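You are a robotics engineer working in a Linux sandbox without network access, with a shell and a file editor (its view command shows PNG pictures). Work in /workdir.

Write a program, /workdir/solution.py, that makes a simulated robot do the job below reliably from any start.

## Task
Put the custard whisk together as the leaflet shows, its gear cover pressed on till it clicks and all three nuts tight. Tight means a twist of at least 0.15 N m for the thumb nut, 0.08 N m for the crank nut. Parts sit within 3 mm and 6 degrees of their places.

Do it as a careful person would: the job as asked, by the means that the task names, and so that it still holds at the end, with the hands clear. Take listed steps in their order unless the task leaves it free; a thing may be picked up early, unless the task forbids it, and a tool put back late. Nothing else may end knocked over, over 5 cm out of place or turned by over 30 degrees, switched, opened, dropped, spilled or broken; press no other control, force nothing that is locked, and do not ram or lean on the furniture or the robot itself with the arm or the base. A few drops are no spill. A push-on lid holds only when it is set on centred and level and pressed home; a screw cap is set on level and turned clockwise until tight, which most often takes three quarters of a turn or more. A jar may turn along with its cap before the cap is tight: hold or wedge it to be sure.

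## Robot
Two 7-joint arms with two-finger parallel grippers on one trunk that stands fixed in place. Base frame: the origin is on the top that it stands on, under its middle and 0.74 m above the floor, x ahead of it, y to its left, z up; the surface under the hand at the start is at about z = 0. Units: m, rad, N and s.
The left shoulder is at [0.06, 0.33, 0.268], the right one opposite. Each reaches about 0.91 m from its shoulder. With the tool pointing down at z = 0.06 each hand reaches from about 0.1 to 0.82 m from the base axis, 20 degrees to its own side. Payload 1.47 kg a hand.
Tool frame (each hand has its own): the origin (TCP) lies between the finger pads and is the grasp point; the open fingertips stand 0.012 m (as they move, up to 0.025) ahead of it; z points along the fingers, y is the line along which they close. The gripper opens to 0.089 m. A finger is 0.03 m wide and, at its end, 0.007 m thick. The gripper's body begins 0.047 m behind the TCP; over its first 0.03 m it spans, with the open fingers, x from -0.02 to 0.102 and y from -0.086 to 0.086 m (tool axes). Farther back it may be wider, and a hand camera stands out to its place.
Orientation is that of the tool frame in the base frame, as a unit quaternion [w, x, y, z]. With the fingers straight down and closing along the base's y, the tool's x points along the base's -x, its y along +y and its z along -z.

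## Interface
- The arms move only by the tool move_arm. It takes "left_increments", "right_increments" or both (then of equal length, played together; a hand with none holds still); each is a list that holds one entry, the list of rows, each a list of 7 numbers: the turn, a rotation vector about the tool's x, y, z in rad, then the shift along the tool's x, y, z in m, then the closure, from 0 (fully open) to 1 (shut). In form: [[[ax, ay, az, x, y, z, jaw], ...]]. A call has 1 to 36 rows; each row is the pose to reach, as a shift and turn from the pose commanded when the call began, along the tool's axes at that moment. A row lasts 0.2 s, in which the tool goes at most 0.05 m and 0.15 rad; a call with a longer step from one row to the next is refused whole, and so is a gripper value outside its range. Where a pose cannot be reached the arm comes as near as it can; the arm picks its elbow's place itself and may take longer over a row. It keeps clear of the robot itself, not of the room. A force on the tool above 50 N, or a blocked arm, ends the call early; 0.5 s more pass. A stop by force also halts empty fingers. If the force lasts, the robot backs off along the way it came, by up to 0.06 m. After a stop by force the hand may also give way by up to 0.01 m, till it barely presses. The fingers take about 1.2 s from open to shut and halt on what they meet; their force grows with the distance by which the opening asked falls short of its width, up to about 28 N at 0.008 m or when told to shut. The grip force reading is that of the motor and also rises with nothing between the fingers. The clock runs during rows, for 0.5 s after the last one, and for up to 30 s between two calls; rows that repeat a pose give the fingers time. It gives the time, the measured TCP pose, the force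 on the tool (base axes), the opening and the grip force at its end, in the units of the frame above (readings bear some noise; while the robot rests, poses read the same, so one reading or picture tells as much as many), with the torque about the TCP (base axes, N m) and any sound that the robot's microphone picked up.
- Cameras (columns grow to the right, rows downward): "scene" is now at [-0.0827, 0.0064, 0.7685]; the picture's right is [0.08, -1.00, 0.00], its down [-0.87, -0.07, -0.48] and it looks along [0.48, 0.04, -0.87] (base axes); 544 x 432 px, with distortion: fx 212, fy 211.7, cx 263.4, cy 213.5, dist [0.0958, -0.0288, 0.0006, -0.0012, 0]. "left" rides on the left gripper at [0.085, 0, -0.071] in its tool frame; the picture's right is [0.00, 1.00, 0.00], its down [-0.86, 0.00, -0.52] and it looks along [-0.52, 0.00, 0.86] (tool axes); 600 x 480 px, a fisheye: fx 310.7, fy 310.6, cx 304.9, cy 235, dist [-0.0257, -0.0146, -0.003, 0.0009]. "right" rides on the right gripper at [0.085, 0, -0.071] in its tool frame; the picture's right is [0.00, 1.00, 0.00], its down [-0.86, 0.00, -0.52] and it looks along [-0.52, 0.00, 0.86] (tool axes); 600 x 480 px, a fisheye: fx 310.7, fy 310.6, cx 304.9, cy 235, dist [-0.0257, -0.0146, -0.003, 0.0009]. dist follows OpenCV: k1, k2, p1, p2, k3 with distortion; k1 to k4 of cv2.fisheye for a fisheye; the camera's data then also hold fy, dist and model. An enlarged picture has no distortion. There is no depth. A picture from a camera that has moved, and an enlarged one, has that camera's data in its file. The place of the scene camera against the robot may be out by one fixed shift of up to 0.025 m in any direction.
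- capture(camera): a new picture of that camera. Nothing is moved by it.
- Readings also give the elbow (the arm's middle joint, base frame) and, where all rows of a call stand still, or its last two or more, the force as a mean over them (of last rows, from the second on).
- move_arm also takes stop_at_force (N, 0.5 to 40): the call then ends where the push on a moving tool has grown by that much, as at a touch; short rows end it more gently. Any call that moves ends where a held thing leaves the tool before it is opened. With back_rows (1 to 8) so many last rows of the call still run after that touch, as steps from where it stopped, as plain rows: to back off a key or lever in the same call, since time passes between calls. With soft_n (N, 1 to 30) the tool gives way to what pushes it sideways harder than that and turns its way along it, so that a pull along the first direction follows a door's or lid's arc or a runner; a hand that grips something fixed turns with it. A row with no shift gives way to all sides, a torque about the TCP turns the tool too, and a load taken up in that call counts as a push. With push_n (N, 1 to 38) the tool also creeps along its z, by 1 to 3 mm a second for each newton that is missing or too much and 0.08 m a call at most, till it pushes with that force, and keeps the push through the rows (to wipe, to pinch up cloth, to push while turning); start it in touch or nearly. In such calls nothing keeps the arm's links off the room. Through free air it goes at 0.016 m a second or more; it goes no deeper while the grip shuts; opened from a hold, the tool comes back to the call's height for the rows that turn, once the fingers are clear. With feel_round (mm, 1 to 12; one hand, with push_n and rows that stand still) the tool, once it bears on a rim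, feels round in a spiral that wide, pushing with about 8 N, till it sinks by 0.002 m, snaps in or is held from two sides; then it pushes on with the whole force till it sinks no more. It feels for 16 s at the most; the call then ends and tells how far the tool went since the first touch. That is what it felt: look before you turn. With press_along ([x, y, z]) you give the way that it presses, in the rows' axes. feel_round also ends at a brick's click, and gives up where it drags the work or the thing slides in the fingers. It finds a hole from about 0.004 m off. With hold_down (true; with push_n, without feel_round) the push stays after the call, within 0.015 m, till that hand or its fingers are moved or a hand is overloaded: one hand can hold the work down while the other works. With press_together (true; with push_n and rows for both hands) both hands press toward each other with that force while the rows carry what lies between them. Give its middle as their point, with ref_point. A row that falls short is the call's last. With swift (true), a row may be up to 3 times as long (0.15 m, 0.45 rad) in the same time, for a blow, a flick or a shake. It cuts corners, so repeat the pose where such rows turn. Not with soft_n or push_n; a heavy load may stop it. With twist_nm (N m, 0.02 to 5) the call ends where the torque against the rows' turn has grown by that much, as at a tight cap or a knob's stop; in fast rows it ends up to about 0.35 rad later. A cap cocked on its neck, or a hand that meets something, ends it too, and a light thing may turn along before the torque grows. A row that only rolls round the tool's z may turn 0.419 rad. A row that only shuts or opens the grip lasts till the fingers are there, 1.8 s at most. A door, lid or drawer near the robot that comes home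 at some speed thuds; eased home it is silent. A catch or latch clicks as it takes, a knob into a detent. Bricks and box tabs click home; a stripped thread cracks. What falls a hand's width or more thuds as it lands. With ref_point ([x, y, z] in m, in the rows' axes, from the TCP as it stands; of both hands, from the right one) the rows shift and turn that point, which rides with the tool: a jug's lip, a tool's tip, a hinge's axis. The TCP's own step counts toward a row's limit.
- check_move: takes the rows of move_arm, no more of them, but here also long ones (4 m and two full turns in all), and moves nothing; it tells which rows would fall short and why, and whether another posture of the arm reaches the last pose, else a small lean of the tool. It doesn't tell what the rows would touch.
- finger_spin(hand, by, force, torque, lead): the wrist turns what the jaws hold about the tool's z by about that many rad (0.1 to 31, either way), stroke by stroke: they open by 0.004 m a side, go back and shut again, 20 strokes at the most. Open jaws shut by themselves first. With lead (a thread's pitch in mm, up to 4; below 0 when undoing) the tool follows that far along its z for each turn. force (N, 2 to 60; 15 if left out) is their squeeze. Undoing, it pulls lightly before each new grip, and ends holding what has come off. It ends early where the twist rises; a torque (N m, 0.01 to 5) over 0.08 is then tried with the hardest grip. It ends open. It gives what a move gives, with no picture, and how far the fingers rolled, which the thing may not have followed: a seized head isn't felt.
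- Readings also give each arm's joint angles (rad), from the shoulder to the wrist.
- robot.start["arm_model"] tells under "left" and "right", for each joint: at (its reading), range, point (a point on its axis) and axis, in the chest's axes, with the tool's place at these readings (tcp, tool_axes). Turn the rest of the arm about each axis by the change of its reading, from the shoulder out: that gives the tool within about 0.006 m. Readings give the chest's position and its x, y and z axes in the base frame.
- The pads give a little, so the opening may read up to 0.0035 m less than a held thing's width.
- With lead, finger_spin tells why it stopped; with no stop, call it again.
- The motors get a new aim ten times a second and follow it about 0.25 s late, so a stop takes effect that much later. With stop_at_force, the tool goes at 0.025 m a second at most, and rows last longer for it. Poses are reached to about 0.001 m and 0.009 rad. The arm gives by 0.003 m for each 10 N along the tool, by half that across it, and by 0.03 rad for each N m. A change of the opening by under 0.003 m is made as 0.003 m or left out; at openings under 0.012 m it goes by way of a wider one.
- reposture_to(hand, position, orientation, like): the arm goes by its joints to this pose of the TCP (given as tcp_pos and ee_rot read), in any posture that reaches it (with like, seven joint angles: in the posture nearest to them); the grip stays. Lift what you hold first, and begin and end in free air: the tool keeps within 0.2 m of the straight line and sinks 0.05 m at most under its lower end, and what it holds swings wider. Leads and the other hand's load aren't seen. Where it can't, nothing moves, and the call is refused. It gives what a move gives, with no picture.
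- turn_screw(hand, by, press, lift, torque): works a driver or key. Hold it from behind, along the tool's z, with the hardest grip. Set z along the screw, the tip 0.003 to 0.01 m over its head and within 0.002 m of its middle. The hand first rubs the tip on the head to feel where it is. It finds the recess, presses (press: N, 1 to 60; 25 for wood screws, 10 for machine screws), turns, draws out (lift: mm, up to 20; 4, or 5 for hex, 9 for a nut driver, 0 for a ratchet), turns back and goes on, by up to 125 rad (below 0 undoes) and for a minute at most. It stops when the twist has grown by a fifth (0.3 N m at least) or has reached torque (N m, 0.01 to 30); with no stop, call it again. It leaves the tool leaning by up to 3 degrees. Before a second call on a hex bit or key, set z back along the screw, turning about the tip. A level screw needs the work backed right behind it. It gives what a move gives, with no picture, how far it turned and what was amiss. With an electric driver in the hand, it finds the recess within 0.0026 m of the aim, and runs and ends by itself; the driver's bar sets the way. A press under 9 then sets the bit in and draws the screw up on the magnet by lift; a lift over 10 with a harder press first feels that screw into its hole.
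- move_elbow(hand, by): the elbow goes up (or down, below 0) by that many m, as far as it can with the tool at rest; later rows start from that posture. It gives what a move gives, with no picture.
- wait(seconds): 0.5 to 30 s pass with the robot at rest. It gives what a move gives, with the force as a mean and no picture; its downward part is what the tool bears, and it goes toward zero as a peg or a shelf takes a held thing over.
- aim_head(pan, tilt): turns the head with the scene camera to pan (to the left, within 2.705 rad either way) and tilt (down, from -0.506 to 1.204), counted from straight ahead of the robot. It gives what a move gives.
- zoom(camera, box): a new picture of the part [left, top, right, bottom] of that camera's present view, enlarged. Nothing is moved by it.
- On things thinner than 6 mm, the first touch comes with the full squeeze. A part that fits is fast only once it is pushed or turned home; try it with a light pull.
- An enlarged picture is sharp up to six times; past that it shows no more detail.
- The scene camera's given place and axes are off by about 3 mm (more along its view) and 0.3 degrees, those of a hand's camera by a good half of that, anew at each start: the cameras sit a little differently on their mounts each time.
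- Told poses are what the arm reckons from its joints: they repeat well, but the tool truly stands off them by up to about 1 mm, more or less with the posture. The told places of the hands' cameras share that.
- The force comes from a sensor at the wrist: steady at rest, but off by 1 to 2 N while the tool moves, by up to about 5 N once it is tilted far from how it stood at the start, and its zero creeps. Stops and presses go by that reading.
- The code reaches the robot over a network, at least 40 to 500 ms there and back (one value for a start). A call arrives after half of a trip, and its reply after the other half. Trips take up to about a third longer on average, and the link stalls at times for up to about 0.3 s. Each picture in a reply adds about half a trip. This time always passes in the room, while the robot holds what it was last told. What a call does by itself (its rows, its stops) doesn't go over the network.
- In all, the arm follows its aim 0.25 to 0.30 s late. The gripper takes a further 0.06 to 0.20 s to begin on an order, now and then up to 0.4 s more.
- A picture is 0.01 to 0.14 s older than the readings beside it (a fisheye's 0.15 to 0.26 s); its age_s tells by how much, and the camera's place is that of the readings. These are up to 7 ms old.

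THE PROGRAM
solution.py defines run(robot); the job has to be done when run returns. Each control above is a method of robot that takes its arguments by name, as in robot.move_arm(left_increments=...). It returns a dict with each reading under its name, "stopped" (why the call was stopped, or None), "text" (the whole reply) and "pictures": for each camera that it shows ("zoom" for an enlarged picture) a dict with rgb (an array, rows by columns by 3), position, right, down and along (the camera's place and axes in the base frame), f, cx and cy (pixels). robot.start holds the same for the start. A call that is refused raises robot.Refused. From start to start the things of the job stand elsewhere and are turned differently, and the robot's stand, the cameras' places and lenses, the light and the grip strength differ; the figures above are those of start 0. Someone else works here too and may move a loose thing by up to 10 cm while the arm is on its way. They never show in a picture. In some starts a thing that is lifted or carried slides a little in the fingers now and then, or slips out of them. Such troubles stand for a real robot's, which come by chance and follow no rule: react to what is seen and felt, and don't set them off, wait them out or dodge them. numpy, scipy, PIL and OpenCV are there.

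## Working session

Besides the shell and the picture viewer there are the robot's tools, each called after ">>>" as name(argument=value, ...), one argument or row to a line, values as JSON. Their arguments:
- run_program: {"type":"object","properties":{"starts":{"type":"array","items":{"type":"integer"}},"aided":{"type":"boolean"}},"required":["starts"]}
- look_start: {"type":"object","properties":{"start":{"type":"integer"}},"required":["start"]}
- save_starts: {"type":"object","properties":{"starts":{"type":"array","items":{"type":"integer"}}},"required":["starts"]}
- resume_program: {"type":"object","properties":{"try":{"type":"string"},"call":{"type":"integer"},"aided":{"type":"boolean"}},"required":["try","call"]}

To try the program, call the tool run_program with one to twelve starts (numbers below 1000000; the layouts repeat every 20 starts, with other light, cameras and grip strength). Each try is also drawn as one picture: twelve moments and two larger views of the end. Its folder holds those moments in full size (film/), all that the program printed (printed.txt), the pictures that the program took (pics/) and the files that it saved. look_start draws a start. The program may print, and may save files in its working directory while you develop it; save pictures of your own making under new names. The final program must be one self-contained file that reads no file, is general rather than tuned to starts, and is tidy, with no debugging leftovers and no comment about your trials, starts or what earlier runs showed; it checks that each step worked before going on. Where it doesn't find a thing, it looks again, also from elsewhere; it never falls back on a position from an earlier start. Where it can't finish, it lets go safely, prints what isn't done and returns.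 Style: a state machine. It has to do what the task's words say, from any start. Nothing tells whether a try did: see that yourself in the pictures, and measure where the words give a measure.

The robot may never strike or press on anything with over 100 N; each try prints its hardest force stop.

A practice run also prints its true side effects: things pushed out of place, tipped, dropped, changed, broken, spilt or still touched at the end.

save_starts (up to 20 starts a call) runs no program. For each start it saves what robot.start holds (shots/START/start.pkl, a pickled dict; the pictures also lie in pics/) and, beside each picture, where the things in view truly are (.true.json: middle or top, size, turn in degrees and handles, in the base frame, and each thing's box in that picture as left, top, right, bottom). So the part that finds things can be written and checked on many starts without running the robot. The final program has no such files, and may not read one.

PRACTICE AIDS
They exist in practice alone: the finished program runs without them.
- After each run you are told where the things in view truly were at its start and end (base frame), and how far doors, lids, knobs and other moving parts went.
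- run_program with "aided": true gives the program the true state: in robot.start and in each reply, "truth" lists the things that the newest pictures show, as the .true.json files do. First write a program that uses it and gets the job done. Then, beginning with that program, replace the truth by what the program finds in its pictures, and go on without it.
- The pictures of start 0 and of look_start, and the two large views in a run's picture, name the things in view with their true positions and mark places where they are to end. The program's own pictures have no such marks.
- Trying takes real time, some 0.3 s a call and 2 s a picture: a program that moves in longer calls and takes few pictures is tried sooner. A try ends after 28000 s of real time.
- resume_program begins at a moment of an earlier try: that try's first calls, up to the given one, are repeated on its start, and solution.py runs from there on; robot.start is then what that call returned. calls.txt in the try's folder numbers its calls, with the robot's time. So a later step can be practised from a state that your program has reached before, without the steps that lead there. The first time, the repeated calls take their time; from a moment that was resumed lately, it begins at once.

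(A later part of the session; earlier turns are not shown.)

```bash
cd /workdir && cat dev/p6_job.py
```

```text
# ---------------------------------------------------------------------------------------------
# The leaflet's steps, and the state machine that goes through them
# ---------------------------------------------------------------------------------------------

@dataclass(eq=False)
class Step:
    """A part's seat in the jar's frame and the way to it (mm).

    entry: the height over the seat at which the part meets its peg or socket. gap: the room above that which
    lets the camera see both. catch: the height at which it rests before it is screwed or pressed home.
    period: the turn (degrees) after which it fits again. twist: what a nut is tightened to (N m)."""
    kind: str
    x: float
    z: float
    entry: float
    gap: float
    period: int
    catch: float = 0.0
    twist: float = 0.0
    part: Thing = None
    setbacks: int = 0

    def seats(self, base=None):
        base = shift([self.x * MM, 0, self.z * MM]) if base is None else base
        return [base @ spin(yaw * DEG) for yaw in range(0, 360, self.period)]

    @property
    def hover(self):
        return (self.entry + self.gap) * MM


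def leaflet_steps():
    return [*(Step("beater", side * SOCKET_X, SOCKET_FLOOR, 18, 6, 15) for side in (-1, 1)),
            Step("bridge", 0, LUG_TOP, 31, 6, 180),
            *(Step("thumb nut", side * STUD_X, 91.5, 13.5, 13, 15, 7, 0.22) for side in (-1, 1)),
            *(Step("small gear", side * SOCKET_X, 95.5, 17, 22, 90) for side in (-1, 1)),
            Step("large gear", 0, 95.5, 48.3, 29, 60),
            Step("cover", 0, 91.5, 52.3, 6, 180, 4),
            Step("crank", 0, 118.5, 25.3, 14, 180),
            Step("crank nut", 0, 130.5, 13.3, 13, 15, 7, 0.13)]


STATIONS = {"left": (0.25, 0.43, 0.60), "right": (-0.12, -0.30, -0.48)}
MOST_SETBACKS = 9


def station(arm, y, again=0):
    """A pose to look over the table from; each further search looks from elsewhere."""
    x, z, lean = ((0.33, 0.30, -15), (0.40, 0.24, -22), (0.29, 0.26, -5))[again % 3]
    return tool_pose([x, y, z], 90 * DEG if arm.side == "left" else -90 * DEG, lean * DEG)


class Job:
    """Each state is a method that returns the next state's name, or raises Trouble."""

    def __init__(self, robot):
        self.robot = robot
        self.arms = [Arm(robot, side) for side in ("left", "right")]
        self.table = Table(self.arms)
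        self.steps = leaflet_steps()
        self.step, self.arm = self.steps[0], self.arms[0]
        self.thing = self.grasp = self.seat = self.view = None
        self.fitting = False
        self.surveys = self.misses = 0

    def run(self):
        state = "survey"
        while state:
            state = self.advance(state)

    def advance(self, state):
        try:
            return getattr(self, state)()
        except (Trouble, self.robot.Refused) as trouble:
            print(f"{self.step.kind}, {state}: {trouble}")
            self.step.setbacks += 1
            if state == "finish":
                return "report"
            return "recover" if self.step.setbacks <= MOST_SETBACKS else "finish"

    # ----- moving about -----

    def use(self, arm):
        """Makes this the working arm, with the other one out of its way."""
        for other in self.arms:
            if other is not arm:
                self.park(other)
        self.arm = arm

    def park(self, arm):
        pose = station(arm, STATIONS[arm.side][-1])
        if gap_between(arm.pose, pose)[0] > 20 * MM:
            travel(self.table, arm, pose)

    def go_to_see(self, thing, distance):
        """Takes a hand to where its camera sees a thing well, and not from where it looked before."""
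        options, hiders = [], self.table.hiders(thing)
        for arm, yaw, pitch in itertools.product(self.arms, np.arange(12) * 30 * DEG, np.radians([10, -20, 35])):
            tool = backed(tool_pose(thing.middle, yaw, pitch), distance)
            if norm((tool[:3, 3] - arm.kinematics.shoulder)[:2]) < 0.68:
                view = View(arm.lens["rgb"], tool @ arm.mount, 200, (300, 240), hiders)
                cost = 5 * (1 - share_seen(thing.shape, thing.pose, view)) + abs(pitch - 10 * DEG)
                cost += 0.25 * gap_between(arm.pose, tool)[1] + 2 * norm(thing.middle - arm.kinematics.shoulder)
                cost += sum(max(0.0, 2 - 15 * norm(view.eye - eye)) for eye in thing.looks)
                options.append((cost, arm, tool))
        options = [(cost + strain(self.table.things, arm, tool), arm, tool)
                   for cost, arm, tool in sorted(options, key=lambda option: option[0])[:40]
                   if clearance(self.table.things, tool, WIDEST) > 20 * MM]
        cost, arm, tool = min(options, key=lambda option: option[0], default=(np.inf, None, None))
        if cost == np.inf:
            raise Trouble("there is no place to look from")
        self.use(arm)
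        arm.asked = WIDEST
        travel(self.table, arm, tool)

    def let_go(self, opening=None):
        arm = self.arm
        arm.set_opening(min(opening or self.grasp.width + RELEASE, WIDEST))
        arm.load = None
        clear = backed(arm.aim, 10 * MM)
        arm.follow(glide(arm.aim, clear, 4 * MM) + glide(clear, backed(clear, 50 * MM), 15 * MM))

    # ----- finding things -----

    def overview(self, arm, y):
        arm.asked = WIDEST
        travel(self.table, arm, station(arm, y, self.surveys))
        if arm.mount is arm.told_mount:
            arm.calibrate()
        return stitched(arm.picture([75, 30, 320, 275]), arm.picture([290, 30, 535, 275]))

    def survey(self):
        """Looks over the whole table."""
        views = []
        for arm in self.arms:
            if views or self.surveys:
                self.use(arm)
            own = [self.overview(arm, y) for y in STATIONS[arm.side]]
            arm.white = table_colour(own)
            for view in own:
                view.white = arm.white
            views += own
        self.surveys += 1
        self.table.find_fixtures(views)
        for kind in KINDS:
            self.table.find(kind, views)
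        return "choose"

    def choose(self):
        """Takes up the leaflet's next step."""
        steps = [step for step in self.steps if step.part is None]
        if not steps:
            return "finish"
        self.step, self.misses = steps[0], 0
        loose = self.table.loose(self.step.kind)
        if not loose:
            self.step.setbacks += 1
            return "survey" if self.step.setbacks <= MOST_SETBACKS else "finish"
        self.thing = min(loose, key=lambda thing: len(thing.looks) + tilt_of(thing.pose) / 2 - thing.score)
        return "look"

    def look(self):
        """Sees from close by whether the part is there and how it lies."""
        thing, table = self.thing, self.table
        self.go_to_see(thing, 0.085 + 0.5 * thing.shape.radius)
        self.view = self.arm.picture_of(thing.corners, 14 * MM)
        thing.looks.append(self.view.eye)
        fit = max(table.identify(thing.kind, thing.middle, [self.view], thing),
                  table.measure(thing.kind, thing.pose, [self.view], 3 * MM, thing), key=lambda fit: fit.support)
        fit = table.measure(thing.kind, fit.pose, [self.view], 1.2 * MM, thing)
        note("look " + thing.kind, fit, [self.view])
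        if fit.score < 0.2:
            return "search"
        thing.pose = phased(thing.kind, table.levelled(thing.kind, fit.pose), self.view)
        return "plan"

    def search(self):
        """The part is not where it was: looks round that place, before the whole table is gone over again."""
        thing, table = self.thing, self.table
        print(f"the {thing.kind} is not where it was")
        self.step.setbacks += 0.5
        table.forget(thing)
        self.go_to_see(Thing("board", shift(thing.middle * [1, 1, 0]) , looks=thing.looks), 0.2)
        view = self.arm.picture_of(thing.middle + circle(0.11 + thing.shape.radius, 0, 8))
        table.find(thing.kind, [view], 0.2)
        return "choose" if len(table.all(thing.kind)) == KINDS[thing.kind].count else "survey"

    # ----- taking a part -----

    def mountings(self, arm, grip, width, seats):
        """The seats at which the arm can mount the part held like this, with their costs; best first."""
        others = [other for other in self.table.things if other is not self.thing]
        options = []
        for seat in seats:
            tool = self.table.jar.pose @ seat @ inverse(grip)
            room = clearance(others, raised(tool, 8 * MM), width + RELEASE)
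            if room > 2 * MM and clearance(others, tool, width + RELEASE) > 0.3 * MM:
                cost = max(strain(others, arm, raised(tool, up)) for up in (0, self.step.hover))
                options.append((cost + 5 * MM / room + angle_between(tool[:3, 2], -EZ), seat))
        return sorted((option for option in options if option[0] < np.inf), key=lambda option: option[0])

    def resting_place(self, arm, grip, width):
        """Cost and tool's pose to put the part down: upright, or on its side if it cannot be turned so far."""
        thing, spots = self.thing, free_spots(self.table, self.thing, arm)
        lying = tilt_of(thing.pose) > (45 if thing.kind == "beater" else 125) * DEG
        return plan_put_down(self.table, arm, thing, grip, width + RELEASE, (np.pi / 2, -np.pi / 2) if lying else (0.0,), spots)

    def plan(self):
        """Chooses a grasp that will do to mount the part, or else one to lay it down better."""
        def mounting_cost(arm, grasp):
            return min((cost for cost, _ in self.mountings(arm, grasp.grip, grasp.width, self.step.seats())), default=np.inf)

        def put_down_cost(arm, grasp):
            return (self.resting_place(arm, grasp.grip, grasp.width) or [np.inf])[0]

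        for self.fitting, sequel in ((True, mounting_cost), (False, put_down_cost)):
            best = best_pick(self.table, self.arms, self.thing, self.fitting, sequel)
            if best:
                arm, self.grasp = best
                self.use(arm)
                say("plan", arm.side, "fitting", self.fitting, "cost %.2f open %.0f" % (self.grasp.cost, self.grasp.opening / MM), "pitch %.0f" % (np.arctan2(-self.grasp.grip[0, 2], -self.grasp.grip[2, 2]) / DEG), pz(self.thing.pose @ self.grasp.pose))
                return "pick"
        raise Trouble("it cannot be taken as it lies")

    def pick(self):
        arm, thing, grasp, table = self.arm, self.thing, self.grasp, self.table
        arm.asked = grasp.opening
        travel(table, arm, backed(thing.pose @ grasp.pose, STANDOFF))
        view = arm.picture_of(thing.corners)
        fit = table.measure(thing.kind, thing.pose, [view], 3 * MM, thing)
        if fit.score < 0.15:
            note("pick " + thing.kind, fit, [view])
            return "search"
        fit = table.measure(thing.kind, fit.pose, [view, self.view], 1.2 * MM, thing)
        note("pick " + thing.kind, fit, [view])
        before, thing.pose = thing.pose, table.levelled(thing.kind, fit.pose)
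        goal = thing.pose @ grasp.pose
        say("   moved %.1f mm %.1f deg" % tuple(np.divide(gap_between(before @ grasp.pose, goal), (MM, DEG))))
        if fit.score < 0.15 or gap_between(before @ grasp.pose, goal)[0] > 5 * MM:
            return "look"
        arm.settle(backed(goal, 22 * MM), 1.2 * MM)
        if arm.feel(goal, 6, 3 * MM) > 4 * MM:
            raise Trouble("the hand met something on its way down")
        arm.set_opening(0.0)
        if not -4.5 * MM < arm.opening - grasp.width < 2 * MM:
            raise Trouble("the fingers did not close on it as they should")
        arm.load, arm.grip = thing, grasp.grip
        clear = raised(arm.aim, 20 * MM)
        arm.follow(glide(arm.aim, clear, 5 * MM) + glide(clear, raised(clear, 25 * MM), 15 * MM))
        self.check_hold()
        return "carry" if self.fitting else "put_down"

    def check_hold(self):
        if self.arm.opening < self.grasp.width - 5 * MM:
            raise Trouble("it slipped out of the fingers")

    def measure_grip(self, view):
        """Finds how the part sits in the fingers now; it may have slid or swung between the pads."""
        arm, thing, fits = self.arm, self.thing, []
        pads = shift(EZ * (tip_reach(self.grasp.width) - 8 * MM))
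        for x, z, pitch in [(0, 0, 0), *itertools.product((0, 5, -5), (0, 5), (0, 12, -12))]:
            pose = arm.pose @ pads @ shift([x * MM, 0, z * MM]) @ turn(EY * pitch * DEG) @ inverse(pads) @ arm.grip
            for reach in (4 * MM, 1.2 * MM):
                fit = fit_edges(thing.shape, pose, [view], reach, ((3 * MM, 0.5 * MM, 2 * MM), (0.7 * DEG, 4 * DEG, 2 * DEG)),
                                arm.pose[:3, :3], 0.01 * MM)
                pose = fit.pose
            fits.append(fit)
            if fits[0].score > 0.33:
                break
        fit = max(fits, key=lambda fit: fit.score + 0.04 * (fit is fits[0]))
        note("held " + thing.kind, fit, [view], thing.shape)
        say("   grip change", len(fits), (inverse(arm.pose) @ fit.pose - self.grasp.grip)[:3, 3] / MM, rotvec_of(inverse(arm.pose) @ fit.pose @ inverse(self.grasp.grip)) / DEG)
        if fit.score < 0.15:
            raise Trouble("it is not to be made out in the fingers")
        thing.pose = phased(thing.kind, fit.pose, view)
        arm.grip = inverse(arm.pose) @ thing.pose

    def put_down(self):
        arm, thing = self.arm, self.thing
        for hover in (40 * MM, 8 * MM):
            self.check_hold()
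            place = self.resting_place(arm, arm.grip, self.grasp.width)
            if place is None:
                raise Trouble("there is no place to put it down")
            travel(self.table, arm, raised(place[1], hover))
            if hover > 10 * MM:
                tilted = thing.pose
                self.measure_grip(arm.picture_of(apply(arm.pose @ arm.grip, thing.shape.corners)))
                thing.pose = tilted
        arm.feel(raised(place[1], -2 * MM), 4, MM)
        thing.pose, thing.looks = arm.pose @ arm.grip, []
        self.let_go()
        self.step.setbacks += 0.5
        return "look"

    # ----- mounting it -----

    def goal(self):
        """The tool's pose at which the held part is in its seat."""
        return self.table.jar.pose @ self.seat @ inverse(self.arm.grip)

    def height(self):
        """How far the held part is over its seat (mm)."""
        return (self.arm.pose[2, 3] - self.goal()[2, 3]) / MM

    def choose_seat(self, seats):
        options = self.mountings(self.arm, self.arm.grip, self.grasp.width, seats)
        if not options:
            raise Trouble("it cannot be mounted as it is held")
        self.seat = min(options, key=lambda option: option[0] + (0 if self.seat is None else gap_between(self.seat, option[1])[1]))[1]

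    def measure_whisk(self, view):
        """Finds the jar anew by all that is mounted on it."""
        table, pose = self.table, self.table.jar.pose
        view = view.behind([(thing.shape, thing.pose) for thing in table.things
                            if thing is self.thing or thing.kind in ("small gear", "large gear", "crank")])
        shape = table.whisk()
        for reach in (4 * MM, 1.2 * MM):
            fit = fit_edges(shape, pose, [view], reach, ((4 * MM, 4 * MM, MM), (0.15 * DEG, 0.15 * DEG, 2 * DEG)),
                            play=0.01 * MM, most=2500)
            pose = fit.pose
        note("whisk", fit, [view], shape)
        if fit.score < 0.17:
            table.jar.score = 0.0
            raise Trouble("the jar is not where it was")
        table.move_jar(pose)

    def measure_peg(self, view):
        """Turns the seat to suit the square or hexagon that the part goes onto."""
        step, table = self.step, self.table
        kind, period = {"small gear": ("beater", 90), "crank": ("large gear", 60)}[step.kind]
        peg = min(table.all(kind), key=lambda thing: norm((thing.pose - table.jar.pose @ self.seat)[:2, 3]))
        fit = keyed(kind, peg.pose, view.behind([(self.thing.shape, self.thing.pose)]), np.arange(-period / 2, period / 2, 7.5), 0.5 * MM)
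        note("peg " + kind, fit, [view], KEYS[kind])
        found = inverse(table.jar.pose) @ fit.pose if fit.score > 0.3 else peg.seat
        base = shift([*((found + peg.seat)[:2, 3] / 2), step.z * MM]) @ spin(wrap(yaw_of(found), period * DEG))
        self.choose_seat(step.seats(base))

    def picture_over_seat(self, reach):
        arm, step = self.arm, self.step
        self.check_hold()
        peg = apply(self.table.jar.pose @ self.seat, circle(reach, 0.5 * step.entry * MM, 4))
        held = apply(arm.pose @ arm.grip, self.thing.shape.corners)
        view = arm.picture_of(np.vstack([held[held @ arm.pose[:3, 0] > arm.place @ arm.pose[:3, 0] - 45 * MM], peg]))
        self.measure_grip(view)
        self.measure_whisk(view)
        return view

    def carry(self):
        """Brings the part high over its seat, and makes sure of the jar before going lower."""
        self.seat = None
        self.choose_seat(self.step.seats())
        top = max(thing.corners[:, 2].max() for thing in (self.table.jar, *self.table.fitted))
        travel(self.table, self.arm, raised(self.goal(), max(self.step.hover + 15 * MM, top + 8 * MM - self.step.z * MM)))
        self.picture_over_seat(0.06)
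        return "align"

    def align(self):
        """Holds the part just over its seat, by a picture that shows both."""
        arm, step = self.arm, self.step
        for _ in range(3):
            self.choose_seat(step.seats(self.seat))
            travel(self.table, arm, raised(self.goal(), step.hover))
            view = self.picture_over_seat(0.03)
            if step.kind in ("small gear", "crank"):
                self.measure_peg(view)
            distance, angle = gap_between(arm.pose, raised(self.goal(), step.hover))
            say("   off by %.2f mm %.2f deg" % (distance / MM, angle / DEG), (raised(self.goal(), step.hover) - arm.pose)[:3, 3] / MM)
            if distance < 3 * MM and angle < 5 * DEG:
                return "insert"
        raise Trouble("it does not stay in line with its seat")

    def is_down(self):
        say("   height %.1f" % self.height(), "lateral", (self.arm.pose - self.goal())[:2, 3] / MM)
        return self.height() < self.step.catch + 2

    def insert(self):
        arm, step = self.arm, self.step
        arm.settle(raised(self.goal(), (step.entry + 3) * MM), 0.7 * MM)
        arm.feel(raised(self.goal(), -3 * MM), 7)
        self.check_hold()
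        if not self.is_down():
            TAG[0] = "stuck"; arm.picture_of(apply(arm.pose @ arm.grip, self.thing.shape.corners), 15 * MM)
            arm.play([arm.pose] * 3, push_n=10, feel_round=2.5, press_along=[*map(float, -arm.pose[2, :3])])
        if step.period in (60, 90) or step.kind == "crank":
            self.wiggle()
        if self.is_down():
            return "screw" if step.twist else "press" if step.catch else "square_up"
        self.misses += 1
        arm.feel(raised(arm.pose, step.hover - self.height() * MM), 15, 4 * MM)
        if self.misses % 3 == 0:
            raise Trouble("it does not go into its seat")
        return "align"

    def wiggle(self):
        """Tries a keyed part a little turned, to either side, till it goes down."""
        arm, seat = self.arm, self.seat
        for angle in (6, -6, 12, -12):
            if self.is_down():
                return
            height = self.height() * MM
            self.seat = seat @ spin(angle * DEG)
            arm.follow([raised(arm.pose, 2 * MM), *[raised(self.goal(), height + 2 * MM)] * 2])
            arm.feel(raised(self.goal(), -3 * MM), 7)

    def square_up(self):
        """Turns a gear or the crank on its axle to stand as in the leaflet, so that the next gear meshes."""
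        arm, step = self.arm, self.step
        if step.kind in ("small gear", "large gear", "crank"):
            before = self.seat
            self.choose_seat(step.seats(placed(np.eye(4), before[:3, 3])))
            turned = wrap(yaw_of(self.seat) - yaw_of(before))
            if abs(turned) > 2 * DEG:
                axis = self.table.jar.pose @ before
                start = raised(arm.pose, 0.5 * MM)
                arm.follow([axis @ spin(angle) @ inverse(axis) @ start for angle in np.linspace(0, turned, int(abs(turned) / 0.1) + 2)])
            for peg in self.table.fitted:
                if peg.kind in ("beater", "large gear") and norm((peg.seat - before)[:2, 3]) < 5 * MM:
                    peg.seat = peg.seat @ spin(turned)
        return "release"

    def press(self):
        """Presses the cover home."""
        arm = self.arm
        for force in (15, 28):
            reply = arm.play([arm.pose] * 8, push_n=force)
            say("   height %.1f" % self.height(), reply.keys() - self.robot.start.keys())
            if "click" in reply["text"]:
                break
        return "release"

    def screw(self):
        """Runs a nut down its thread, from a grip that is in line with the stud, till it is tight."""
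        arm, step = self.arm, self.step
        height = self.height() * MM
        arm.set_opening(self.grasp.width + RELEASE)
        arm.load = None
        self.seat = placed(spin(yaw_of(inverse(self.table.jar.pose) @ arm.pose @ self.grasp.grip)), self.seat[:3, 3])
        arm.grip = self.grasp.grip
        arm.settle(raised(self.goal(), height), 0.6 * MM)
        for _ in range(5):
            reply = arm.read(self.robot.finger_spin(hand=arm.side, by=SPIN_BY, lead=1.0, torque=step.twist))
            say("   height %.1f" % self.height(), reply["stopped"])
            if reply["stopped"] or SPIN_BY < 10:
                break
        self.seat = placed(spin(yaw_of(inverse(self.table.jar.pose) @ arm.pose @ arm.grip)), self.seat[:3, 3])
        return "release"

    def release(self):
        self.let_go()
        self.thing.pose = self.table.jar.pose @ self.seat
        return "check"

    def check(self):
        """Makes sure by a picture that the part sits in its seat."""
        arm, thing, step, table = self.arm, self.thing, self.step, self.table
        view = arm.picture_of(thing.corners, 25 * MM)
        self.measure_whisk(view)
        seated = table.jar.pose @ self.seat
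        view = view.behind(table.hiders(thing, *table.all("cover", "beater"), table.jar))
        fits = [fit_edges(thing.shape, raised(seated, height * MM), [view], 2 * MM, ((MM, MM, 3 * MM), 2 * DEG), play=0.01 * MM)
                for height in np.arange(0, step.entry + 1, 4)]
        fit = max(fits, key=lambda fit: fit.score + 0.03 * (fit is fits[0]))
        note("seated " + thing.kind, fit, [view], thing.shape)
        off = inverse(seated) @ fit.pose
        say("   sits", pz(off))
        if SPIN_BY > 10 or not step.twist:
            if fit.score < 0.15 or norm(off[:3, 3]) > 2.5 * MM or tilt_of(off) > 5 * DEG:
                thing.pose = fit.pose
                raise Trouble("it does not sit in its seat")
        step.part, thing.seat = thing, self.seat
        table.move_jar(table.jar.pose)
        return "choose"

    # ----- when something goes wrong, and the end -----

    def recover(self):
        """Gets the hand clear, and goes on from what is sure."""
        arm, thing = self.arm, self.thing
        if arm.load and arm.opening > self.grasp.width - 5 * MM:
            arm.feel(raised(arm.pose, 40 * MM), 20, 8 * MM)
            return "put_down"
        if arm.load:
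            thing.pose = placed(arm.pose @ arm.grip, arm.place * [1, 1, 0])
            arm.load = None
            return "search"
        if arm.asked == 0:
            arm.set_opening(max(self.grasp.opening, arm.opening + RELEASE))
        if arm.place[2] < 0.2:
            arm.feel(backed(arm.pose, 40 * MM), 20, 8 * MM)
        return "choose" if self.table.all("jar") and self.table.jar.score else "survey"

    def finish(self):
        for arm in self.arms:
            self.park(arm)
        return "report"

    def report(self):
        missing = [step.kind for step in self.steps if step.part is None]
        print("Not done: " + ", ".join(missing) if missing else "The whisk is together.")


SPIN_BY = 31
```

```bash
cd /workdir && cat dev/shim.py dev/x_run.py dev/lib.py tools/dev.sh tools/build.sh /tmp/t1.py; ls runs; ls tools
```

```text
# ===== dev shim (never in the final program) =====
import time, pickle, os
np.set_printoptions(precision=2, suppress=True, linewidth=190)
T0=time.time(); NPIC=[0]; TAG=['']; NCALL=[0]
def say(*a):
    with open('log.txt','a') as f: print('[%4.0f]'%(time.time()-T0),*a,file=f)
def pz(P): return '%s t%.1f y%.1f'%(np.round(P[:3,3]*1000,1),tilt_of(P)/DEG,yaw_of(P)/DEG)
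class Spy:
    def __init__(s,robot): s.r=robot; s.start=robot.start; s.Refused=robot.Refused; s.last=robot.start
    def __getattr__(s,name):
        f=getattr(s.r,name)
        def call(**kw):
            t=time.time(); r=f(**kw); NCALL[0]+=1; s.last=r
            side=kw.get('hand') or ('left' if 'left_increments' in kw else 'right' if 'right_increments' in kw else None)
            extra=[l[:260] for l in r['text'].split('\n') if l and not l.startswith(('left_','right_','chest','time_s','head','truth')) and 'allow a turn' not in l]
            o={k:v for k,v in kw.items() if 'increments' not in k and k!='hand'}
            if name=='zoom': say('#%d'%NCALL[0],'zoom',NPIC[0],kw['camera'],kw['box'],'dt%.1f'%(time.time()-t))
            elif name=='check_move':
                if 'in reach' not in r['text']: say('#%d'%NCALL[0],'check',r['text'][:300])
            elif side:
                n=len(kw[side+'_increments'][0]) if side+'_increments' in kw else name
                say('#%d'%NCALL[0],side[0].upper(),n,o or '','dt%.1f'%(time.time()-t),np.round(np.array(r[side+'_tcp_pos'])*1000,1),'F',np.round(r[side+'_ft_force'],1),'M',np.round(r[side+'_moment'],2),'op%.1f'%(r[side+'_opening']*1000),'q7 %.2f'%r[side+'_joint angles'][6],extra or '')
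            else: say('#%d'%NCALL[0],name,o,extra)
            return r
        return call
_picture=Arm.picture
def picture(self,box):
    v=_picture(self,box); v.number=NPIC[0]
    os.makedirs('views',exist_ok=True)
    pickle.dump(dict(png=cv2.imencode('.png',v.rgb,[cv2.IMWRITE_PNG_COMPRESSION,1])[1],camera=v.camera,focal=v.focal,centre=v.centre,tool=self.pose,opening=self.opening,side=self.side,tag=TAG[0],box=box,truth=self.robot.last.get('truth')),open('views/%03d.pkl'%NPIC[0],'wb')); NPIC[0]+=1
    return v
Arm.picture=picture
RESUME=None; SPIN=31
STOP=lambda job,state: job.step.setbacks>3
#OPTIONS
def note(name,fit,views=None,shape=None):
    say('  ',name,np.round(fit.scores,2),pz(fit.pose))
    if views:
        shape=shape or SHAPES[name.split(' ',1)[1]]
        for v in views:
            im=(255*(v.rgb[:,:,::-1]/255.)**0.7).astype(np.uint8).copy(); idx,w,_=visible_edges(shape,fit.pose,v,1200)
            for p in v.project(apply(fit.pose,shape.points[idx]))[0]: cv2.circle(im,(int(p[0]*16),int(p[1]*16)),10,(0,255,0),-1,cv2.LINE_AA,4)
            cv2.putText(im,'%d %s %.2f'%(NPIC[0]-1,name,fit.score),(3,16),0,0.6,(0,255,255),2); os.makedirs('fits',exist_ok=True)
            cv2.imwrite('fits/%03d_%s.jpg'%(NPIC[0]-1,name.replace(' ','_')),im)
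def checkpoint(job,state):
    r=job.robot; job.robot=None
    for a in job.arms: a.robot=None
    keep=(job.view.maps,job.view.blockers) if job.view else None
    if keep: job.view.maps,job.view.blockers={},[]
    os.makedirs('ck',exist_ok=True)
    d=dict(job.__dict__); pickle.dump((cloud(d),state,NCALL[0],NPIC[0]),open('ck/%04d.pkl'%NCALL[0],'wb'))
    job.robot=r
    if keep: job.view.maps,job.view.blockers=keep
    for a in job.arms: a.robot=r
CLS=lambda:{c.__name__:c for c in (Arm,Kinematics,Table,Thing,Step,Grasp,View)}
def cloud(o,memo=None):
    memo={} if memo is None else memo
    if id(o) in memo: return memo[id(o)]
    if type(o).__name__ in CLS():
        d=memo[id(o)]={'__c':type(o).__name__}; d.update({k:cloud(v,memo) for k,v in o.__dict__.items()}); return d
    if isinstance(o,dict): return {k:cloud(v,memo) for k,v in o.items()}
    if isinstance(o,list): return [cloud(v,memo) for v in o]
    return o
def solid(o,memo):
    if id(o) in memo: return memo[id(o)]
    if isinstance(o,dict) and '__c' in o:
        x=memo[id(o)]=object.__new__(CLS()[o['__c']]); x.__dict__.update({k:solid(v,memo) for k,v in o.items() if k!='__c'}); return x
    if isinstance(o,dict): return {k:solid(v,memo) for k,v in o.items()}
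    if isinstance(o,list): return [solid(v,memo) for v in o]
    return o
def restore(path,robot):
    d,state,NCALL[0],NPIC[0]=pickle.load(open(path,'rb')); job=object.__new__(Job); job.__dict__.update(solid(d,{})); job.robot=robot
    for a in job.arms: a.robot=robot
    fresh=leaflet_steps()
    for s,f in zip(job.steps,fresh): s.__dict__.update({k:v for k,v in f.__dict__.items() if k not in ('part','setbacks')})
    return job,state
def run(robot):
    import traceback,builtins
    global SPIN_BY,print
    SPIN_BY=SPIN
    cv2.setNumThreads(1)
    robot=Spy(robot)
    def print(*a,**k):
        if 'file' in k: return builtins.print(*a,**k)
        say('!!!',*a); builtins.print(*a)
    job,state=restore(RESUME,robot) if RESUME else (Job(robot),'survey')
    try:
        while state:
            TAG[0]=state; say('==',state,job.step.kind if job.step else '','call',NCALL[0]); checkpoint(job,state)
            if STOP(job,state): print('dev stop'); break
            state=job.advance(state)
    except Exception:
        say(traceback.format_exc()[-1200:]); print('crashed in',state)
import pickle,sys,inspect,time,json,glob,os
for _f in sorted(glob.glob('/workdir/dev/p[0-9]*.py')): exec(compile(open(_f).read(),_f,'exec'))
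def pz(P): return '%s t%.1f y%.1f'%(np.round(P[:3,3]*1000,1),tilt_of(P)/DEG,yaw_of(P)/DEG)
def load(run,n):
    d=pickle.load(open(f'/workdir/runs/{run}/views/{n:03d}.pkl','rb'))
    v=View(cv2.imdecode(d['png'],1),d['camera'],d['focal'],d['centre'],[(hand_shape(round(d['opening']*1000)),d['tool'])]); v.tool=d['tool']; v.side=d['side']; v.tag=d['tag']; v.opening=d['opening']; v.number=n; v.truth=d.get('truth')
    return v
def truth(s):
    T={}
    for c in ('scene','left','right'):
        for t in json.load(open(f'/workdir/shots/{s%20}/pics/000_{c}.true.json'))['things']: T[(t['name'],tuple(t['centre']))]=t
    return [t for t in T.values() if t['centre'][2]<0.5]
np.set_printoptions(precision=2,suppress=True,linewidth=170)
def mkview(p,fix=np.eye(4)):
    C=np.eye(4); C[:3,:3]=Rotation.from_matrix(np.c_[p['right'],p['down'],p['along']]).as_matrix(); C[:3,3]=p['position']
    return View(p['rgb'],C@fix,p['f'],[p['cx'],p['cy']])
def draw(shape,pose,view,slip=(0,0),sc=1.0,crop=True,col=(0,255,0),im=None):
    idx,w,_=visible_edges(shape,pose,view,900); px,d=view.project(apply(pose,shape.points[idx]))
    if im is None: im=(255*(view.rgb[:,:,::-1]/255.)**0.7).astype(np.uint8).copy()
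    if len(idx)==0: return im
    px=px+np.array(slip)*view.focal/d.mean()
    if crop:
        c=(px.min(0)+px.max(0))/2; r=(px.max(0)-px.min(0)).max()*0.56; N=int(400*sc); k=N/2/r
        im=cv2.warpAffine(im,np.array([[k,0,N/2-k*c[0]],[0,k,N/2-k*c[1]]]),(N,N),flags=cv2.INTER_CUBIC); px=(px-c)*k+N/2
    for p in px: cv2.circle(im,(int(p[0]*16),int(p[1]*16)),8,col,-1,cv2.LINE_AA,4)
    return im
def grid(ims,cols):
    H=max(i.shape[0] for i in ims); W=max(i.shape[1] for i in ims)
    M=np.zeros(((len(ims)+cols-1)//cols*H,cols*W,3),np.uint8)
    for k,i in enumerate(ims): M[k//cols*H:k//cols*H+i.shape[0],k%cols*W:k%cols*W+i.shape[1]]=i
    return M
def fitdims(fn,pose,views,free=None,init={},reach=(1.5,1,0.7,0.5,0.3,0.25),play=0.4,sig=1.5,fixpose=None,spacing=0.8):
    D={k:float(v.default) for k,v in inspect.signature(fn).parameters.items()}; D.update(init); D0=dict(D)
    free=list(D) if free is None else free
    slips=np.zeros((len(views),2)); n=6+2*len(views)+len(free)
    for rc in reach:
      for rep in range(2):
        S=Shape(*fn(**D),spacing=spacing); dP=[]
        for k in free:
            S2=Shape(*fn(**{**D,k:D[k]+0.01}),spacing=50); de=(S2.ends-S.ends)[S.edge]/0.01
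            dP.append(de[:,0]*(1-S.share)+de[:,1]*S.share)
        pivot=apply(pose,S.middle); Js=[];os_=[];ws=[]
        for k,v in enumerate(views):
            idx,w,_=visible_edges(S,pose,v,1200); P=apply(pose,S.points[idx]); px,nr,d=edge_normals(v,P,S.tangents[idx]@pose[:3,:3].T); sc=v.focal/d
            win=max(rc*MM*sc.mean(),2.2); o,c=match_edges(v,px+slips[k]*sc.mean(),nr,win)
            push=np.c_[nr,-(nr*(px-v.centre)/v.focal).sum(1)]@v.camera[:3,:3].T
            J=np.zeros((len(idx),n)); J[:,:6]=np.c_[push,np.cross(P-pivot,push)]; J[:,6+2*k:8+2*k]=nr
            for j,dp in enumerate(dP): J[:,6+2*len(views)+j]=((dp[idx]@pose[:3,:3].T)*push).sum(1)
            Js.append(J); os_.append(o/sc); ws.append(np.c_[w*c,np.full(len(w),0.35*win/sc.mean())])
        J=np.vstack(Js); o=np.concatenate(os_); w=np.vstack(ws)
        pr=np.r_[[1/0.01**2]*3,[1/0.2**2]*3,[1/(play*MM)**2]*(2*len(views)),[1/sig**2]*len(free)]
        state=np.r_[np.zeros(6),slips.ravel(),[D[k]-D0[k] for k in free]]; st=np.zeros(n)
        for _ in range(4):
            W=200*w[:,0]/(w[:,1]**2+(o-J@st)**2); st=np.linalg.solve(np.diag(pr)+J.T@(J*W[:,None]),J.T@(o*W)-pr*state)
        pose=shift(pivot+st[:3])@turn(st[3:6])@shift(-pivot)@pose; slips+=st[6:6+2*len(views)].reshape(-1,2)
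        for j,k in enumerate(free): D[k]+=st[6+2*len(views)+j]
    return D,pose,slips,Shape(*fn(**D),spacing=spacing)
def survey_views(run):
    V=[load(run,n) for n in range(len(glob.glob(f'/workdir/runs/{run}/views/*.pkl')))]
    S=[v for v in V if v.tag=='survey'][:12]
    out=[stitched(*S[i:i+2]) for i in range(0,len(S),2)]
    for o,s in zip(out,S[::2]): o.side=s.side; o.tool=s.tool
    for side in ('left','right'):
        w=table_colour([o for o in out if o.side==side])
        for o in out:
            if o.side==side: o.white=w
    return out
def bgr(v): return (255*(v.rgb[:,:,::-1]/255.)**0.8).astype(np.uint8).copy()
def say(*a): print(*a)
TAG=['']; NCALL=[0]; NPIC=[0]
_s=open('/workdir/dev/x_run.py').read(); exec(_s[_s.index('CLS=lambda'):_s.index('def run(robot)')])
def ck(run,call):
    f=max(f for f in glob.glob(f'/workdir/runs/{run}/ck/*.pkl') if int(f[-8:-4])<=call)
    job,state=restore(f,None); job.use=lambda arm: setattr(job,'arm',arm); return job
#!/bin/bash
# dev.sh 'python options'  -> dev build of solution.py
cd /workdir; tools/build.sh shim.py x_run.py >/dev/null; python3 - "$1" <<'F'
import sys; s=open('solution.py').read(); open('solution.py','w').write(s.replace('#OPTIONS',sys.argv[1]))
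F
python3 -m py_compile solution.py; wc -l solution.py
#!/bin/bash
# build.sh [extra dev files]  -> solution.py
cd /workdir/dev; cat p[0-9]*.py "$@" > ../solution.py; python3 -m py_compile ../solution.py && wc -l ../solution.py
exec(open('/workdir/dev/lib.py').read())

class FR:
    def __init__(s,st): s.start=st
for run in sys.argv[1:]:
    s=int(run.split('start')[1]); st=pickle.load(open(f'/workdir/shots/{s%20}/start.pkl','rb'))
    job=Job(FR(st)); V=survey_views(run); tb=job.table; tb.find_fixtures(V)
    for k in KINDS: tb.find(k,V)
    job.use=lambda arm: setattr(job,'arm',arm)
    print(run)
    for step in job.steps:
        job.step=step; L=tb.loose(step.kind)
        if not L: continue
        job.thing=L[0]; t=time.time(); print(' ',step.kind,pz(job.thing.pose),end=' ')
        try: job.plan()
        except Trouble as e: print(e)
        print('     %.1fs'%(time.time()-t)) if time.time()-t>3 else 0
        step.part=job.thing; job.thing.seat=step.seat(0); tb.move_jar(tb.jar.pose)
001_start0
003_start0
004_start0
005_start0
006_start0
006_start1
006_start13
007_start0
007_start1
007_start12
007_start13
007_start17
007_start19
007_start4
007_start5
007_start6
007_start9
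008_start10
008_start18
008_start3
009_start10
build.sh
dev.sh
lay.py
mont.py
rect.py
sf.py
showlog.py
sv.py
tfind.py
```

```bash
cd /workdir && sed -i 's/step.seat(0)/step.seats()[0]/' /tmp/t1.py && cp /tmp/t1.py tools/tplan.py && time python3 tools/tplan.py 008_start10 008_start3 007_start13 007_start19 2>&1 | cut -c1-190
```

```text
/workdir/dev/p2_vision.py:216: RuntimeWarning: Mean of empty slice.
  gain = np.sqrt(halves[1][:, first:last].mean((0, 1)) / halves[0][:, first:last].mean((0, 1)))
numpy/_core/_methods.py:136: RuntimeWarning: invalid value encountered in divide
  ret = um.true_divide(
/workdir/dev/p2_vision.py:218: RuntimeWarning: invalid value encountered in cast
  rgb = np.clip(halves[0] * gain * (1 - share) + halves[1] / gain * share, 0, 255).astype(np.uint8)
008_start10
  beater [222.5 193.5   1.7] t0.1 y44.9 plan left fitting True cost 0.26 open 26 pitch 10 [224.2 191.8  97.8] t170.0 y137.8
  beater [341.1 314.2  27.4] t91.2 y4.8 plan left fitting True cost 0.88 open 26 pitch -60 [432.  322.6  40.2] t148.8 y-174.7
  bridge [478.6 393.    9.5] t0.1 y12.8 plan left fitting True cost 0.63 open 76 pitch -0 [478.6 393.   32.5] t179.9 y-80.7
  thumb nut [211.5 256.3  -0.2] t4.4 y-3.4 plan right fitting True cost 0.40 open 43 pitch -0 [209.3 256.4  28.4] t175.6 y118.8
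  thumb nut [262.6 120.9   2.1] t1.1 y-0.2 plan right fitting True cost 0.44 open 43 pitch -0 [262.2 121.3  30.8] t178.9 y-56.5
  small gear [376.7 202.4  29.6] t91.1 y-73.1 it cannot be taken as it lies
     13.2s
  large gear [ 438.4 -160.6    9.7] t3.5 y3.3 plan right fitting True cost 0.38 open 32 pitch -0 [ 441.2 -161.6   57.3] t176.5 y138.6
  crank [314.1 -88.7   9.8] t0.7 y-44.3 plan left fitting False cost 2.18 open 39 pitch -0 [ 353.3 -126.1   60. ] t179.3 y-70.1
     5.7s
  crank nut [355.6 -96.1  20.9] t90.0 y-131.8 plan left fitting False cost 0.13 open 41 pitch -70 [ 344.  -108.9   40.2] t160.0 y48.0
     4.8s
008_start3
  beater [481.4 228.9  -0.1] t0.5 y10.5 plan left fitting True cost 0.31 open 26 pitch -0 [482.2 228.8  96.9] t179.5 y-146.3
  beater [369.3 346.1  25.5] t90.7 y0.2 plan left fitting False cost 0.23 open 26 pitch -90 [452.  345.3  43.5] t179.3 y179.4
     4.1s
  bridge [288.5 557.9  -0.3] t0.8 y2.2 it cannot be taken as it lies
  thumb nut [358.5 484.3  12.8] t1.6 y1.8 plan left fitting True cost 0.84 open 43 pitch -0 [358.5 485.1  41.5] t178.4 y5.1
  thumb nut [344.4 290.8  12.2] t1.0 y118.2 plan left fitting True cost 0.38 open 43 pitch -0 [344.9 291.   40.9] t179.0 y-131.1
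  small gear [482.6 243.6  29.8] t92.8 y-49.8 it cannot be taken as it lies
     6.7s
  small gear [ 354.5 -152.5    0.1] t11.9 y24.2 plan right fitting False cost 0.76 open 51 pitch 10 [ 354.7 -150.3   27.9] t177.2 y8.1
     7.9s
  large gear [ 487.9 -230.2   25.9] t118.6 y-159.2 it cannot be taken as it lies
  cover [333.1 553.9  -1.8] t12.7 y1.8 plan left fitting True cost 0.94 open 76 pitch -0 [332.3 561.2  30.9] t167.3 y11.9
  crank [220.8 -98.8   1.5] t3.1 y44.5 plan right fitting True cost 0.38 open 42 pitch -0 [221.9 -98.   27.7] t176.9 y-156.8
  crank nut [389.3 -55.8  10.4] t90.1 y84.9 it cannot be taken as it lies
     6.5s
007_start13
  beater [383.6 184.6  20.2] t92.0 y127.4 it cannot be taken as it lies
  beater [215.9 339.2  10.9] t0.2 y-0.1 plan left fitting True cost 0.13 open 26 pitch 20 [220.7 339.4 106. ] t159.9 y179.8
  bridge [320.  404.5   9.5] t0.3 y95.1 plan left fitting True cost 0.78 open 76 pitch -0 [320.1 404.4  33.6] t179.7 y-40.2
  thumb nut [325.3 211.4  14.3] t5.9 y-119.7 plan left fitting True cost 0.41 open 43 pitch -0 [324.2 208.6  42.8] t174.1 y-112.2
  thumb nut [125.3 210.4   0.2] t3.7 y-4.4 plan right fitting False cost 0.54 open 43 pitch -10 [126.7 209.5  29. ] t173.0 y-30.2
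     12.8s
  small gear [ 281.5 -240.4   12.8] t5.0 y83.9 plan right fitting True cost 0.38 open 51 pitch -0 [ 283.7 -239.8   38.5] t175.0 y-176.0
  small gear [180.   79.3   3.5] t2.4 y16.7 plan right fitting True cost 0.40 open 51 pitch -0 [178.9  79.3  29.2] t177.6 y35.8
  large gear [ 393.2 -335.4    6.3] t16.8 y47.3 plan right fitting True cost 0.38 open 32 pitch -0 [ 406.8 -333.3   52.1] t163.2 y-149.5
  cover [ 111.8 -107.9    8.8] t5.6 y150.4 plan left fitting True cost 0.27 open 76 pitch -0 [ 109.2 -107.7   36.2] t174.4 y-159.3
  crank [ 148.8 -376.5   15. ] t87.9 y-20.2 plan right fitting False cost 0.63 open 39 pitch -60 [ 190.7 -428.    31.7] t151.9 y86.7
  crank nut [ 305.9 -419.6    2.8] t18.5 y179.9 plan right fitting False cost 0.13 open 41 pitch 20 [ 304.1 -422.5   29.6] t174.9 y63.6
     5.0s
007_start19
  beater [326.  207.7  28.7] t90.4 y86.5 it cannot be taken as it lies
     5.6s
  beater [185.8 365.8   9.5] t68.9 y-14.4 plan left fitting True cost 1.78 open 15 pitch -30 [266.6 338.5  49.6] t141.1 y161.4
  bridge [419.4 391.1   8.8] t0.2 y2.8 plan left fitting True cost 0.63 open 76 pitch -0 [419.4 391.2  31.8] t179.8 y23.9
  thumb nut [281.4 183.5  11. ] t0.9 y55.2 plan left fitting True cost 0.51 open 43 pitch -0 [281.6 183.1  39.7] t179.1 y90.2
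  thumb nut [264.8 422.    9.3] t91.1 y104.1 plan left fitting False cost 0.23 open 43 pitch -80 [261.7 436.8  28.8] t168.9 y-78.1
  small gear [ 317.1 -290.3   11.3] t5.0 y127.4 plan right fitting True cost 0.64 open 51 pitch -0 [ 317.3 -288.    38. ] t175.0 y-77.6
  small gear [ 269.6 -157.9   11.2] t4.1 y13.2 plan right fitting True cost 0.38 open 51 pitch -0 [ 270.3 -159.6   37. ] t175.9 y-61.3
  large gear [ 355.5 -366.8    9.8] t8.0 y-0.4 plan right fitting True cost 0.38 open 32 pitch -0 [ 353.4 -373.1   57.1] t172.0 y-96.0
  cover [ 423.5 -207.3   10.9] t0.9 y91.5 plan right fitting True cost 0.26 open 76 pitch -0 [ 423.2 -207.6   38.4] t179.1 y5.1
  crank [ 444.5 -352.6   11.8] t1.4 y32.1 plan right fitting True cost 0.38 open 42 pitch -0 [ 444.3 -352.    38. ] t178.6 y3.4
  crank nut [ 407.3 -458.8   -0.5] t1.0 y2.0 plan right fitting True cost 0.38 open 41 pitch -0 [ 407.6 -459.2   28.3] t179.0 y103.0
real	2m54.652s
user	3m3.154s
sys	0m1.043s
```

```bash
cd /workdir && tools/dev.sh 'SPIN=1'
```

```text
1993 solution.py
```

>>> run_program(
  starts=[10,3,18,14],
)

```text
start 10: the program ran to its end; ended at 640 s after 311 calls; force stops 0; side effects: none; picture: runs/010_start10/film.png
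truly, at the start (base frame, m): whisk jar middle [0.378, 0.069, 0.053], turned -89.0 degrees; whisk bridge middle [0.478, 0.392, 0.041], turned 12.0 degrees; beater middle [0.222, 0.194, 0.051], turned 45.0 degrees; small gear middle [0.588, -0.339, 0.006], turned 9.0 degrees; beater middle [0.392, 0.318, 0.025], turned 95.0 degrees; small gear middle [0.336, -0.253, 0.016], turned -43.0 degrees; large gear middle [0.439, -0.161, 0.028], turned -36.0 degrees; crank middle [0.333, -0.107, 0.03], turned -44.0 degrees; thumb nut middle [0.211, 0.257, 0.009], turned 85.0 degrees; thumb nut middle [0.262, 0.121, 0.009], turned -148.0 degrees; gear cover middle [0.318, -0.424, 0.013], turned 2.0 degrees; crank nut middle [0.275, -0.343, 0.018], turned -162.0 degrees; gear board middle [0.355, -0.223, 0.005], turned -88.0 degrees; whisk leaflet middle [0.621, 0.043, 0.133], turned -88.0 degrees; beater board middle [0.368, 0.325, 0.014], turned -90.0 degrees
truly, at the end (base frame, m): whisk jar middle [0.378, 0.069, 0.053], turned -89.0 degrees; whisk bridge middle [0.378, 0.07, 0.113], turned -89.0 degrees; beater middle [0.379, 0.032, 0.061], turned 96.0 degrees; small gear middle [0.377, 0.107, 0.102], turned 94.0 degrees; beater middle [0.377, 0.107, 0.061], turned -81.0 degrees; small gear middle [0.379, 0.032, 0.102], turned 3.0 degrees; large gear middle [0.378, 0.07, 0.114], turned 31.0 degrees; crank middle [0.333, -0.107, 0.03], turned -44.0 degrees; thumb nut middle [0.376, 0.157, 0.107], turned 53.0 degrees; thumb nut middle [0.38, -0.019, 0.107], turned 105.0 degrees; gear cover middle [0.378, 0.07, 0.105], turned 91.0 degrees; crank nut middle [0.275, -0.343, 0.018], turned -162.0 degrees; gear board middle [0.355, -0.223, 0.005], turned -88.0 degrees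; beater board middle [0.368, 0.325, 0.014], turned -90.0 degrees
beater, align: the jar is not where it was
small gear, insert: row 2 steps farther than a row can; nothing moved
cover, release: the right arm did not get where it was sent (None)
cover, survey: the jar is not to be seen
cover, survey: the jar is not to be seen
cover, survey: the jar is not to be seen
dev stop

start 3: the program ran to its end; ended at 411 s after 178 calls; force stops 0; side effects: cw pinion0 is still touched; picture: runs/010_start3/film.png
truly, at the start (base frame, m): whisk jar middle [0.331, 0.096, 0.053], turned 120.0 degrees; whisk bridge middle [0.29, 0.558, 0.031], turned -178.0 degrees; beater middle [0.483, 0.229, 0.051], turned 100.0 degrees; small gear middle [0.384, -0.405, 0.006], turned -12.0 degrees; beater middle [0.421, 0.346, 0.025], turned 179.0 degrees; small gear middle [0.354, -0.148, 0.016], turned -96.0 degrees; large gear middle [0.363, -0.248, 0.028], turned 65.0 degrees; crank middle [0.243, -0.08, 0.03], turned 44.0 degrees; thumb nut middle [0.36, 0.485, 0.019], turned 45.0 degrees; thumb nut middle [0.346, 0.291, 0.019], turned -87.0 degrees; gear cover middle [0.449, -0.117, 0.023], turned -84.0 degrees; crank nut middle [0.48, -0.224, 0.018], turned -125.0 degrees; whisk leaflet middle [0.621, 0.121, 0.133], turned -91.0 degrees; gear board middle [0.368, -0.175, 0.005], turned -90.0 degrees; beater board middle [0.368, 0.375, 0.014], turned -90.0 degrees
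truly, at the end (base frame, m): whisk jar middle [0.331, 0.096, 0.053], turned 120.0 degrees; whisk bridge middle [0.331, 0.097, 0.113], turned 120.0 degrees; beater middle [0.35, 0.064, 0.061], turned 24.0 degrees; small gear middle [0.159, 0.06, 0.132], turned 150.0 degrees; beater middle [0.312, 0.129, 0.061], turned 51.0 degrees; small gear middle [0.35, 0.065, 0.102], turned -150.0 degrees; large gear middle [0.363, -0.248, 0.028], turned 65.0 degrees; crank middle [0.243, -0.08, 0.03], turned 44.0 degrees; thumb nut middle [0.287, 0.172, 0.107], turned -81.0 degrees; thumb nut middle [0.375, 0.02, 0.107], turned 162.0 degrees; gear cover middle [0.449, -0.117, 0.023], turned -84.0 degrees; crank nut middle [0.48, -0.224, 0.018], turned -125.0 degrees; gear board middle [0.368, -0.175, 0.005], turned -90.0 degrees; beater board middle [0.368, 0.375, 0.014], turned -90.0 degrees
beater, pick: the left arm has no clear way
small gear, align: it cannot be mounted as it is held
small gear, put_down: there is no place to put it down
small gear, put_down: there is no place to put it down
small gear, put_down: there is no place to put it down
dev stop

start 18: the program ran to its end; ended at 695 s after 308 calls; force stops 0; side effects: none; picture: runs/010_start18/film.png
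truly, at the start (base frame, m): whisk jar middle [0.334, 0.047, 0.053], turned 106.0 degrees; whisk bridge middle [0.439, 0.448, 0.041], turned 73.0 degrees; beater middle [0.264, 0.448, 0.025], turned 78.0 degrees; small gear middle [0.156, -0.042, 0.006], turned -81.0 degrees; beater middle [0.314, 0.369, 0.061], turned 96.0 degrees; small gear middle [0.352, -0.225, 0.016], turned 107.0 degrees; large gear middle [0.217, -0.226, 0.018], turned 171.0 degrees; crank middle [0.475, -0.32, 0.03], turned 75.0 degrees; thumb nut middle [0.265, 0.342, 0.019], turned 32.0 degrees; thumb nut middle [0.302, 0.236, 0.019], turned 96.0 degrees; gear cover middle [0.337, -0.405, 0.018], turned 36.0 degrees; crank nut middle [0.517, -0.232, 0.008], turned 47.0 degrees; whisk leaflet middle [0.619, 0.07, 0.133], turned -91.0 degrees; gear board middle [0.368, -0.225, 0.005], turned -90.0 degrees; beater board middle [0.365, 0.36, 0.014], turned -84.0 degrees
truly, at the end (base frame, m): whisk jar middle [0.334, 0.047, 0.053], turned 106.0 degrees; whisk bridge middle [0.334, 0.048, 0.113], turned -74.0 degrees; beater middle [0.323, 0.083, 0.061], turned -170.0 degrees; small gear middle [0.324, 0.083, 0.102], turned -75.0 degrees; beater middle [0.344, 0.011, 0.061], turned -73.0 degrees; small gear middle [0.345, 0.011, 0.102], turned -163.0 degrees; large gear middle [0.334, 0.048, 0.114], turned -134.0 degrees; crank middle [0.475, -0.32, 0.03], turned 75.0 degrees; thumb nut middle [0.358, -0.037, 0.107], turned -116.0 degrees; thumb nut middle [0.309, 0.132, 0.107], turned -21.0 degrees; gear cover middle [0.334, 0.048, 0.105], turned 106.0 degrees; crank nut middle [0.517, -0.232, 0.008], turned 47.0 degrees; gear board middle [0.368, -0.225, 0.005], turned -90.0 degrees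; beater board middle [0.365, 0.36, 0.014], turned -84.0 degrees
small gear, pick: the fingers did not close on it as they should
the small gear is not where it was
small gear, check: it does not sit in its seat
cover, release: the right arm did not get where it was sent (None)
the cover is not where it was
cover, plan: it cannot be taken as it lies
the cover is not where it was
dev stop

start 14: the program ran to its end; ended at 289 s after 114 calls; force stops 0; side effects: none; picture: runs/010_start14/film.png
truly, at the start (base frame, m): whisk jar middle [0.387, 0.09, 0.053], turned 90.0 degrees; whisk bridge middle [0.477, 0.481, 0.041], turned -150.0 degrees; beater middle [0.469, 0.231, 0.051], turned 35.0 degrees; small gear middle [0.553, -0.276, 0.006], turned -77.0 degrees; beater middle [0.417, 0.346, 0.025], turned 75.0 degrees; small gear middle [0.36, -0.163, 0.016], turned -26.0 degrees; large gear middle [0.245, -0.112, 0.026], turned 31.0 degrees; crank middle [0.35, -0.104, 0.03], turned -4.0 degrees; thumb nut middle [0.284, 0.407, 0.019], turned -9.0 degrees; thumb nut middle [0.468, 0.353, 0.019], turned -44.0 degrees; gear cover middle [0.438, -0.113, 0.023], turned -93.0 degrees; crank nut middle [0.436, -0.268, 0.018], turned 142.0 degrees; gear board middle [0.37, -0.17, 0.005], turned -93.0 degrees; whisk leaflet middle [0.627, 0.084, 0.133], turned -90.0 degrees; beater board middle [0.368, 0.375, 0.014], turned -90.0 degrees
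truly, at the end (base frame, m): whisk jar middle [0.387, 0.09, 0.053], turned 90.0 degrees; whisk bridge middle [0.388, 0.089, 0.113], turned 90.0 degrees; beater middle [0.387, 0.052, 0.061], turned -46.0 degrees; small gear middle [0.553, -0.276, 0.006], turned -77.0 degrees; beater middle [0.387, 0.127, 0.061], turned -91.0 degrees; small gear middle [0.36, -0.163, 0.016], turned -26.0 degrees; large gear middle [0.245, -0.112, 0.026], turned 31.0 degrees; crank middle [0.35, -0.104, 0.03], turned -4.0 degrees; thumb nut middle [0.284, 0.407, 0.019], turned -9.0 degrees; thumb nut middle [0.387, 0.002, 0.107], turned 163.0 degrees; gear cover middle [0.438, -0.113, 0.023], turned -93.0 degrees; crank nut middle [0.436, -0.268, 0.018], turned 142.0 degrees; beater board middle [0.368, 0.375, 0.014], turned -90.0 degrees; gear board middle [0.37, -0.17, 0.005], turned -93.0 degrees
thumb nut, plan: it cannot be taken as it lies
thumb nut, plan: it cannot be taken as it lies
thumb nut, plan: it cannot be taken as it lies
thumb nut, plan: it cannot be taken as it lies
dev stop
```

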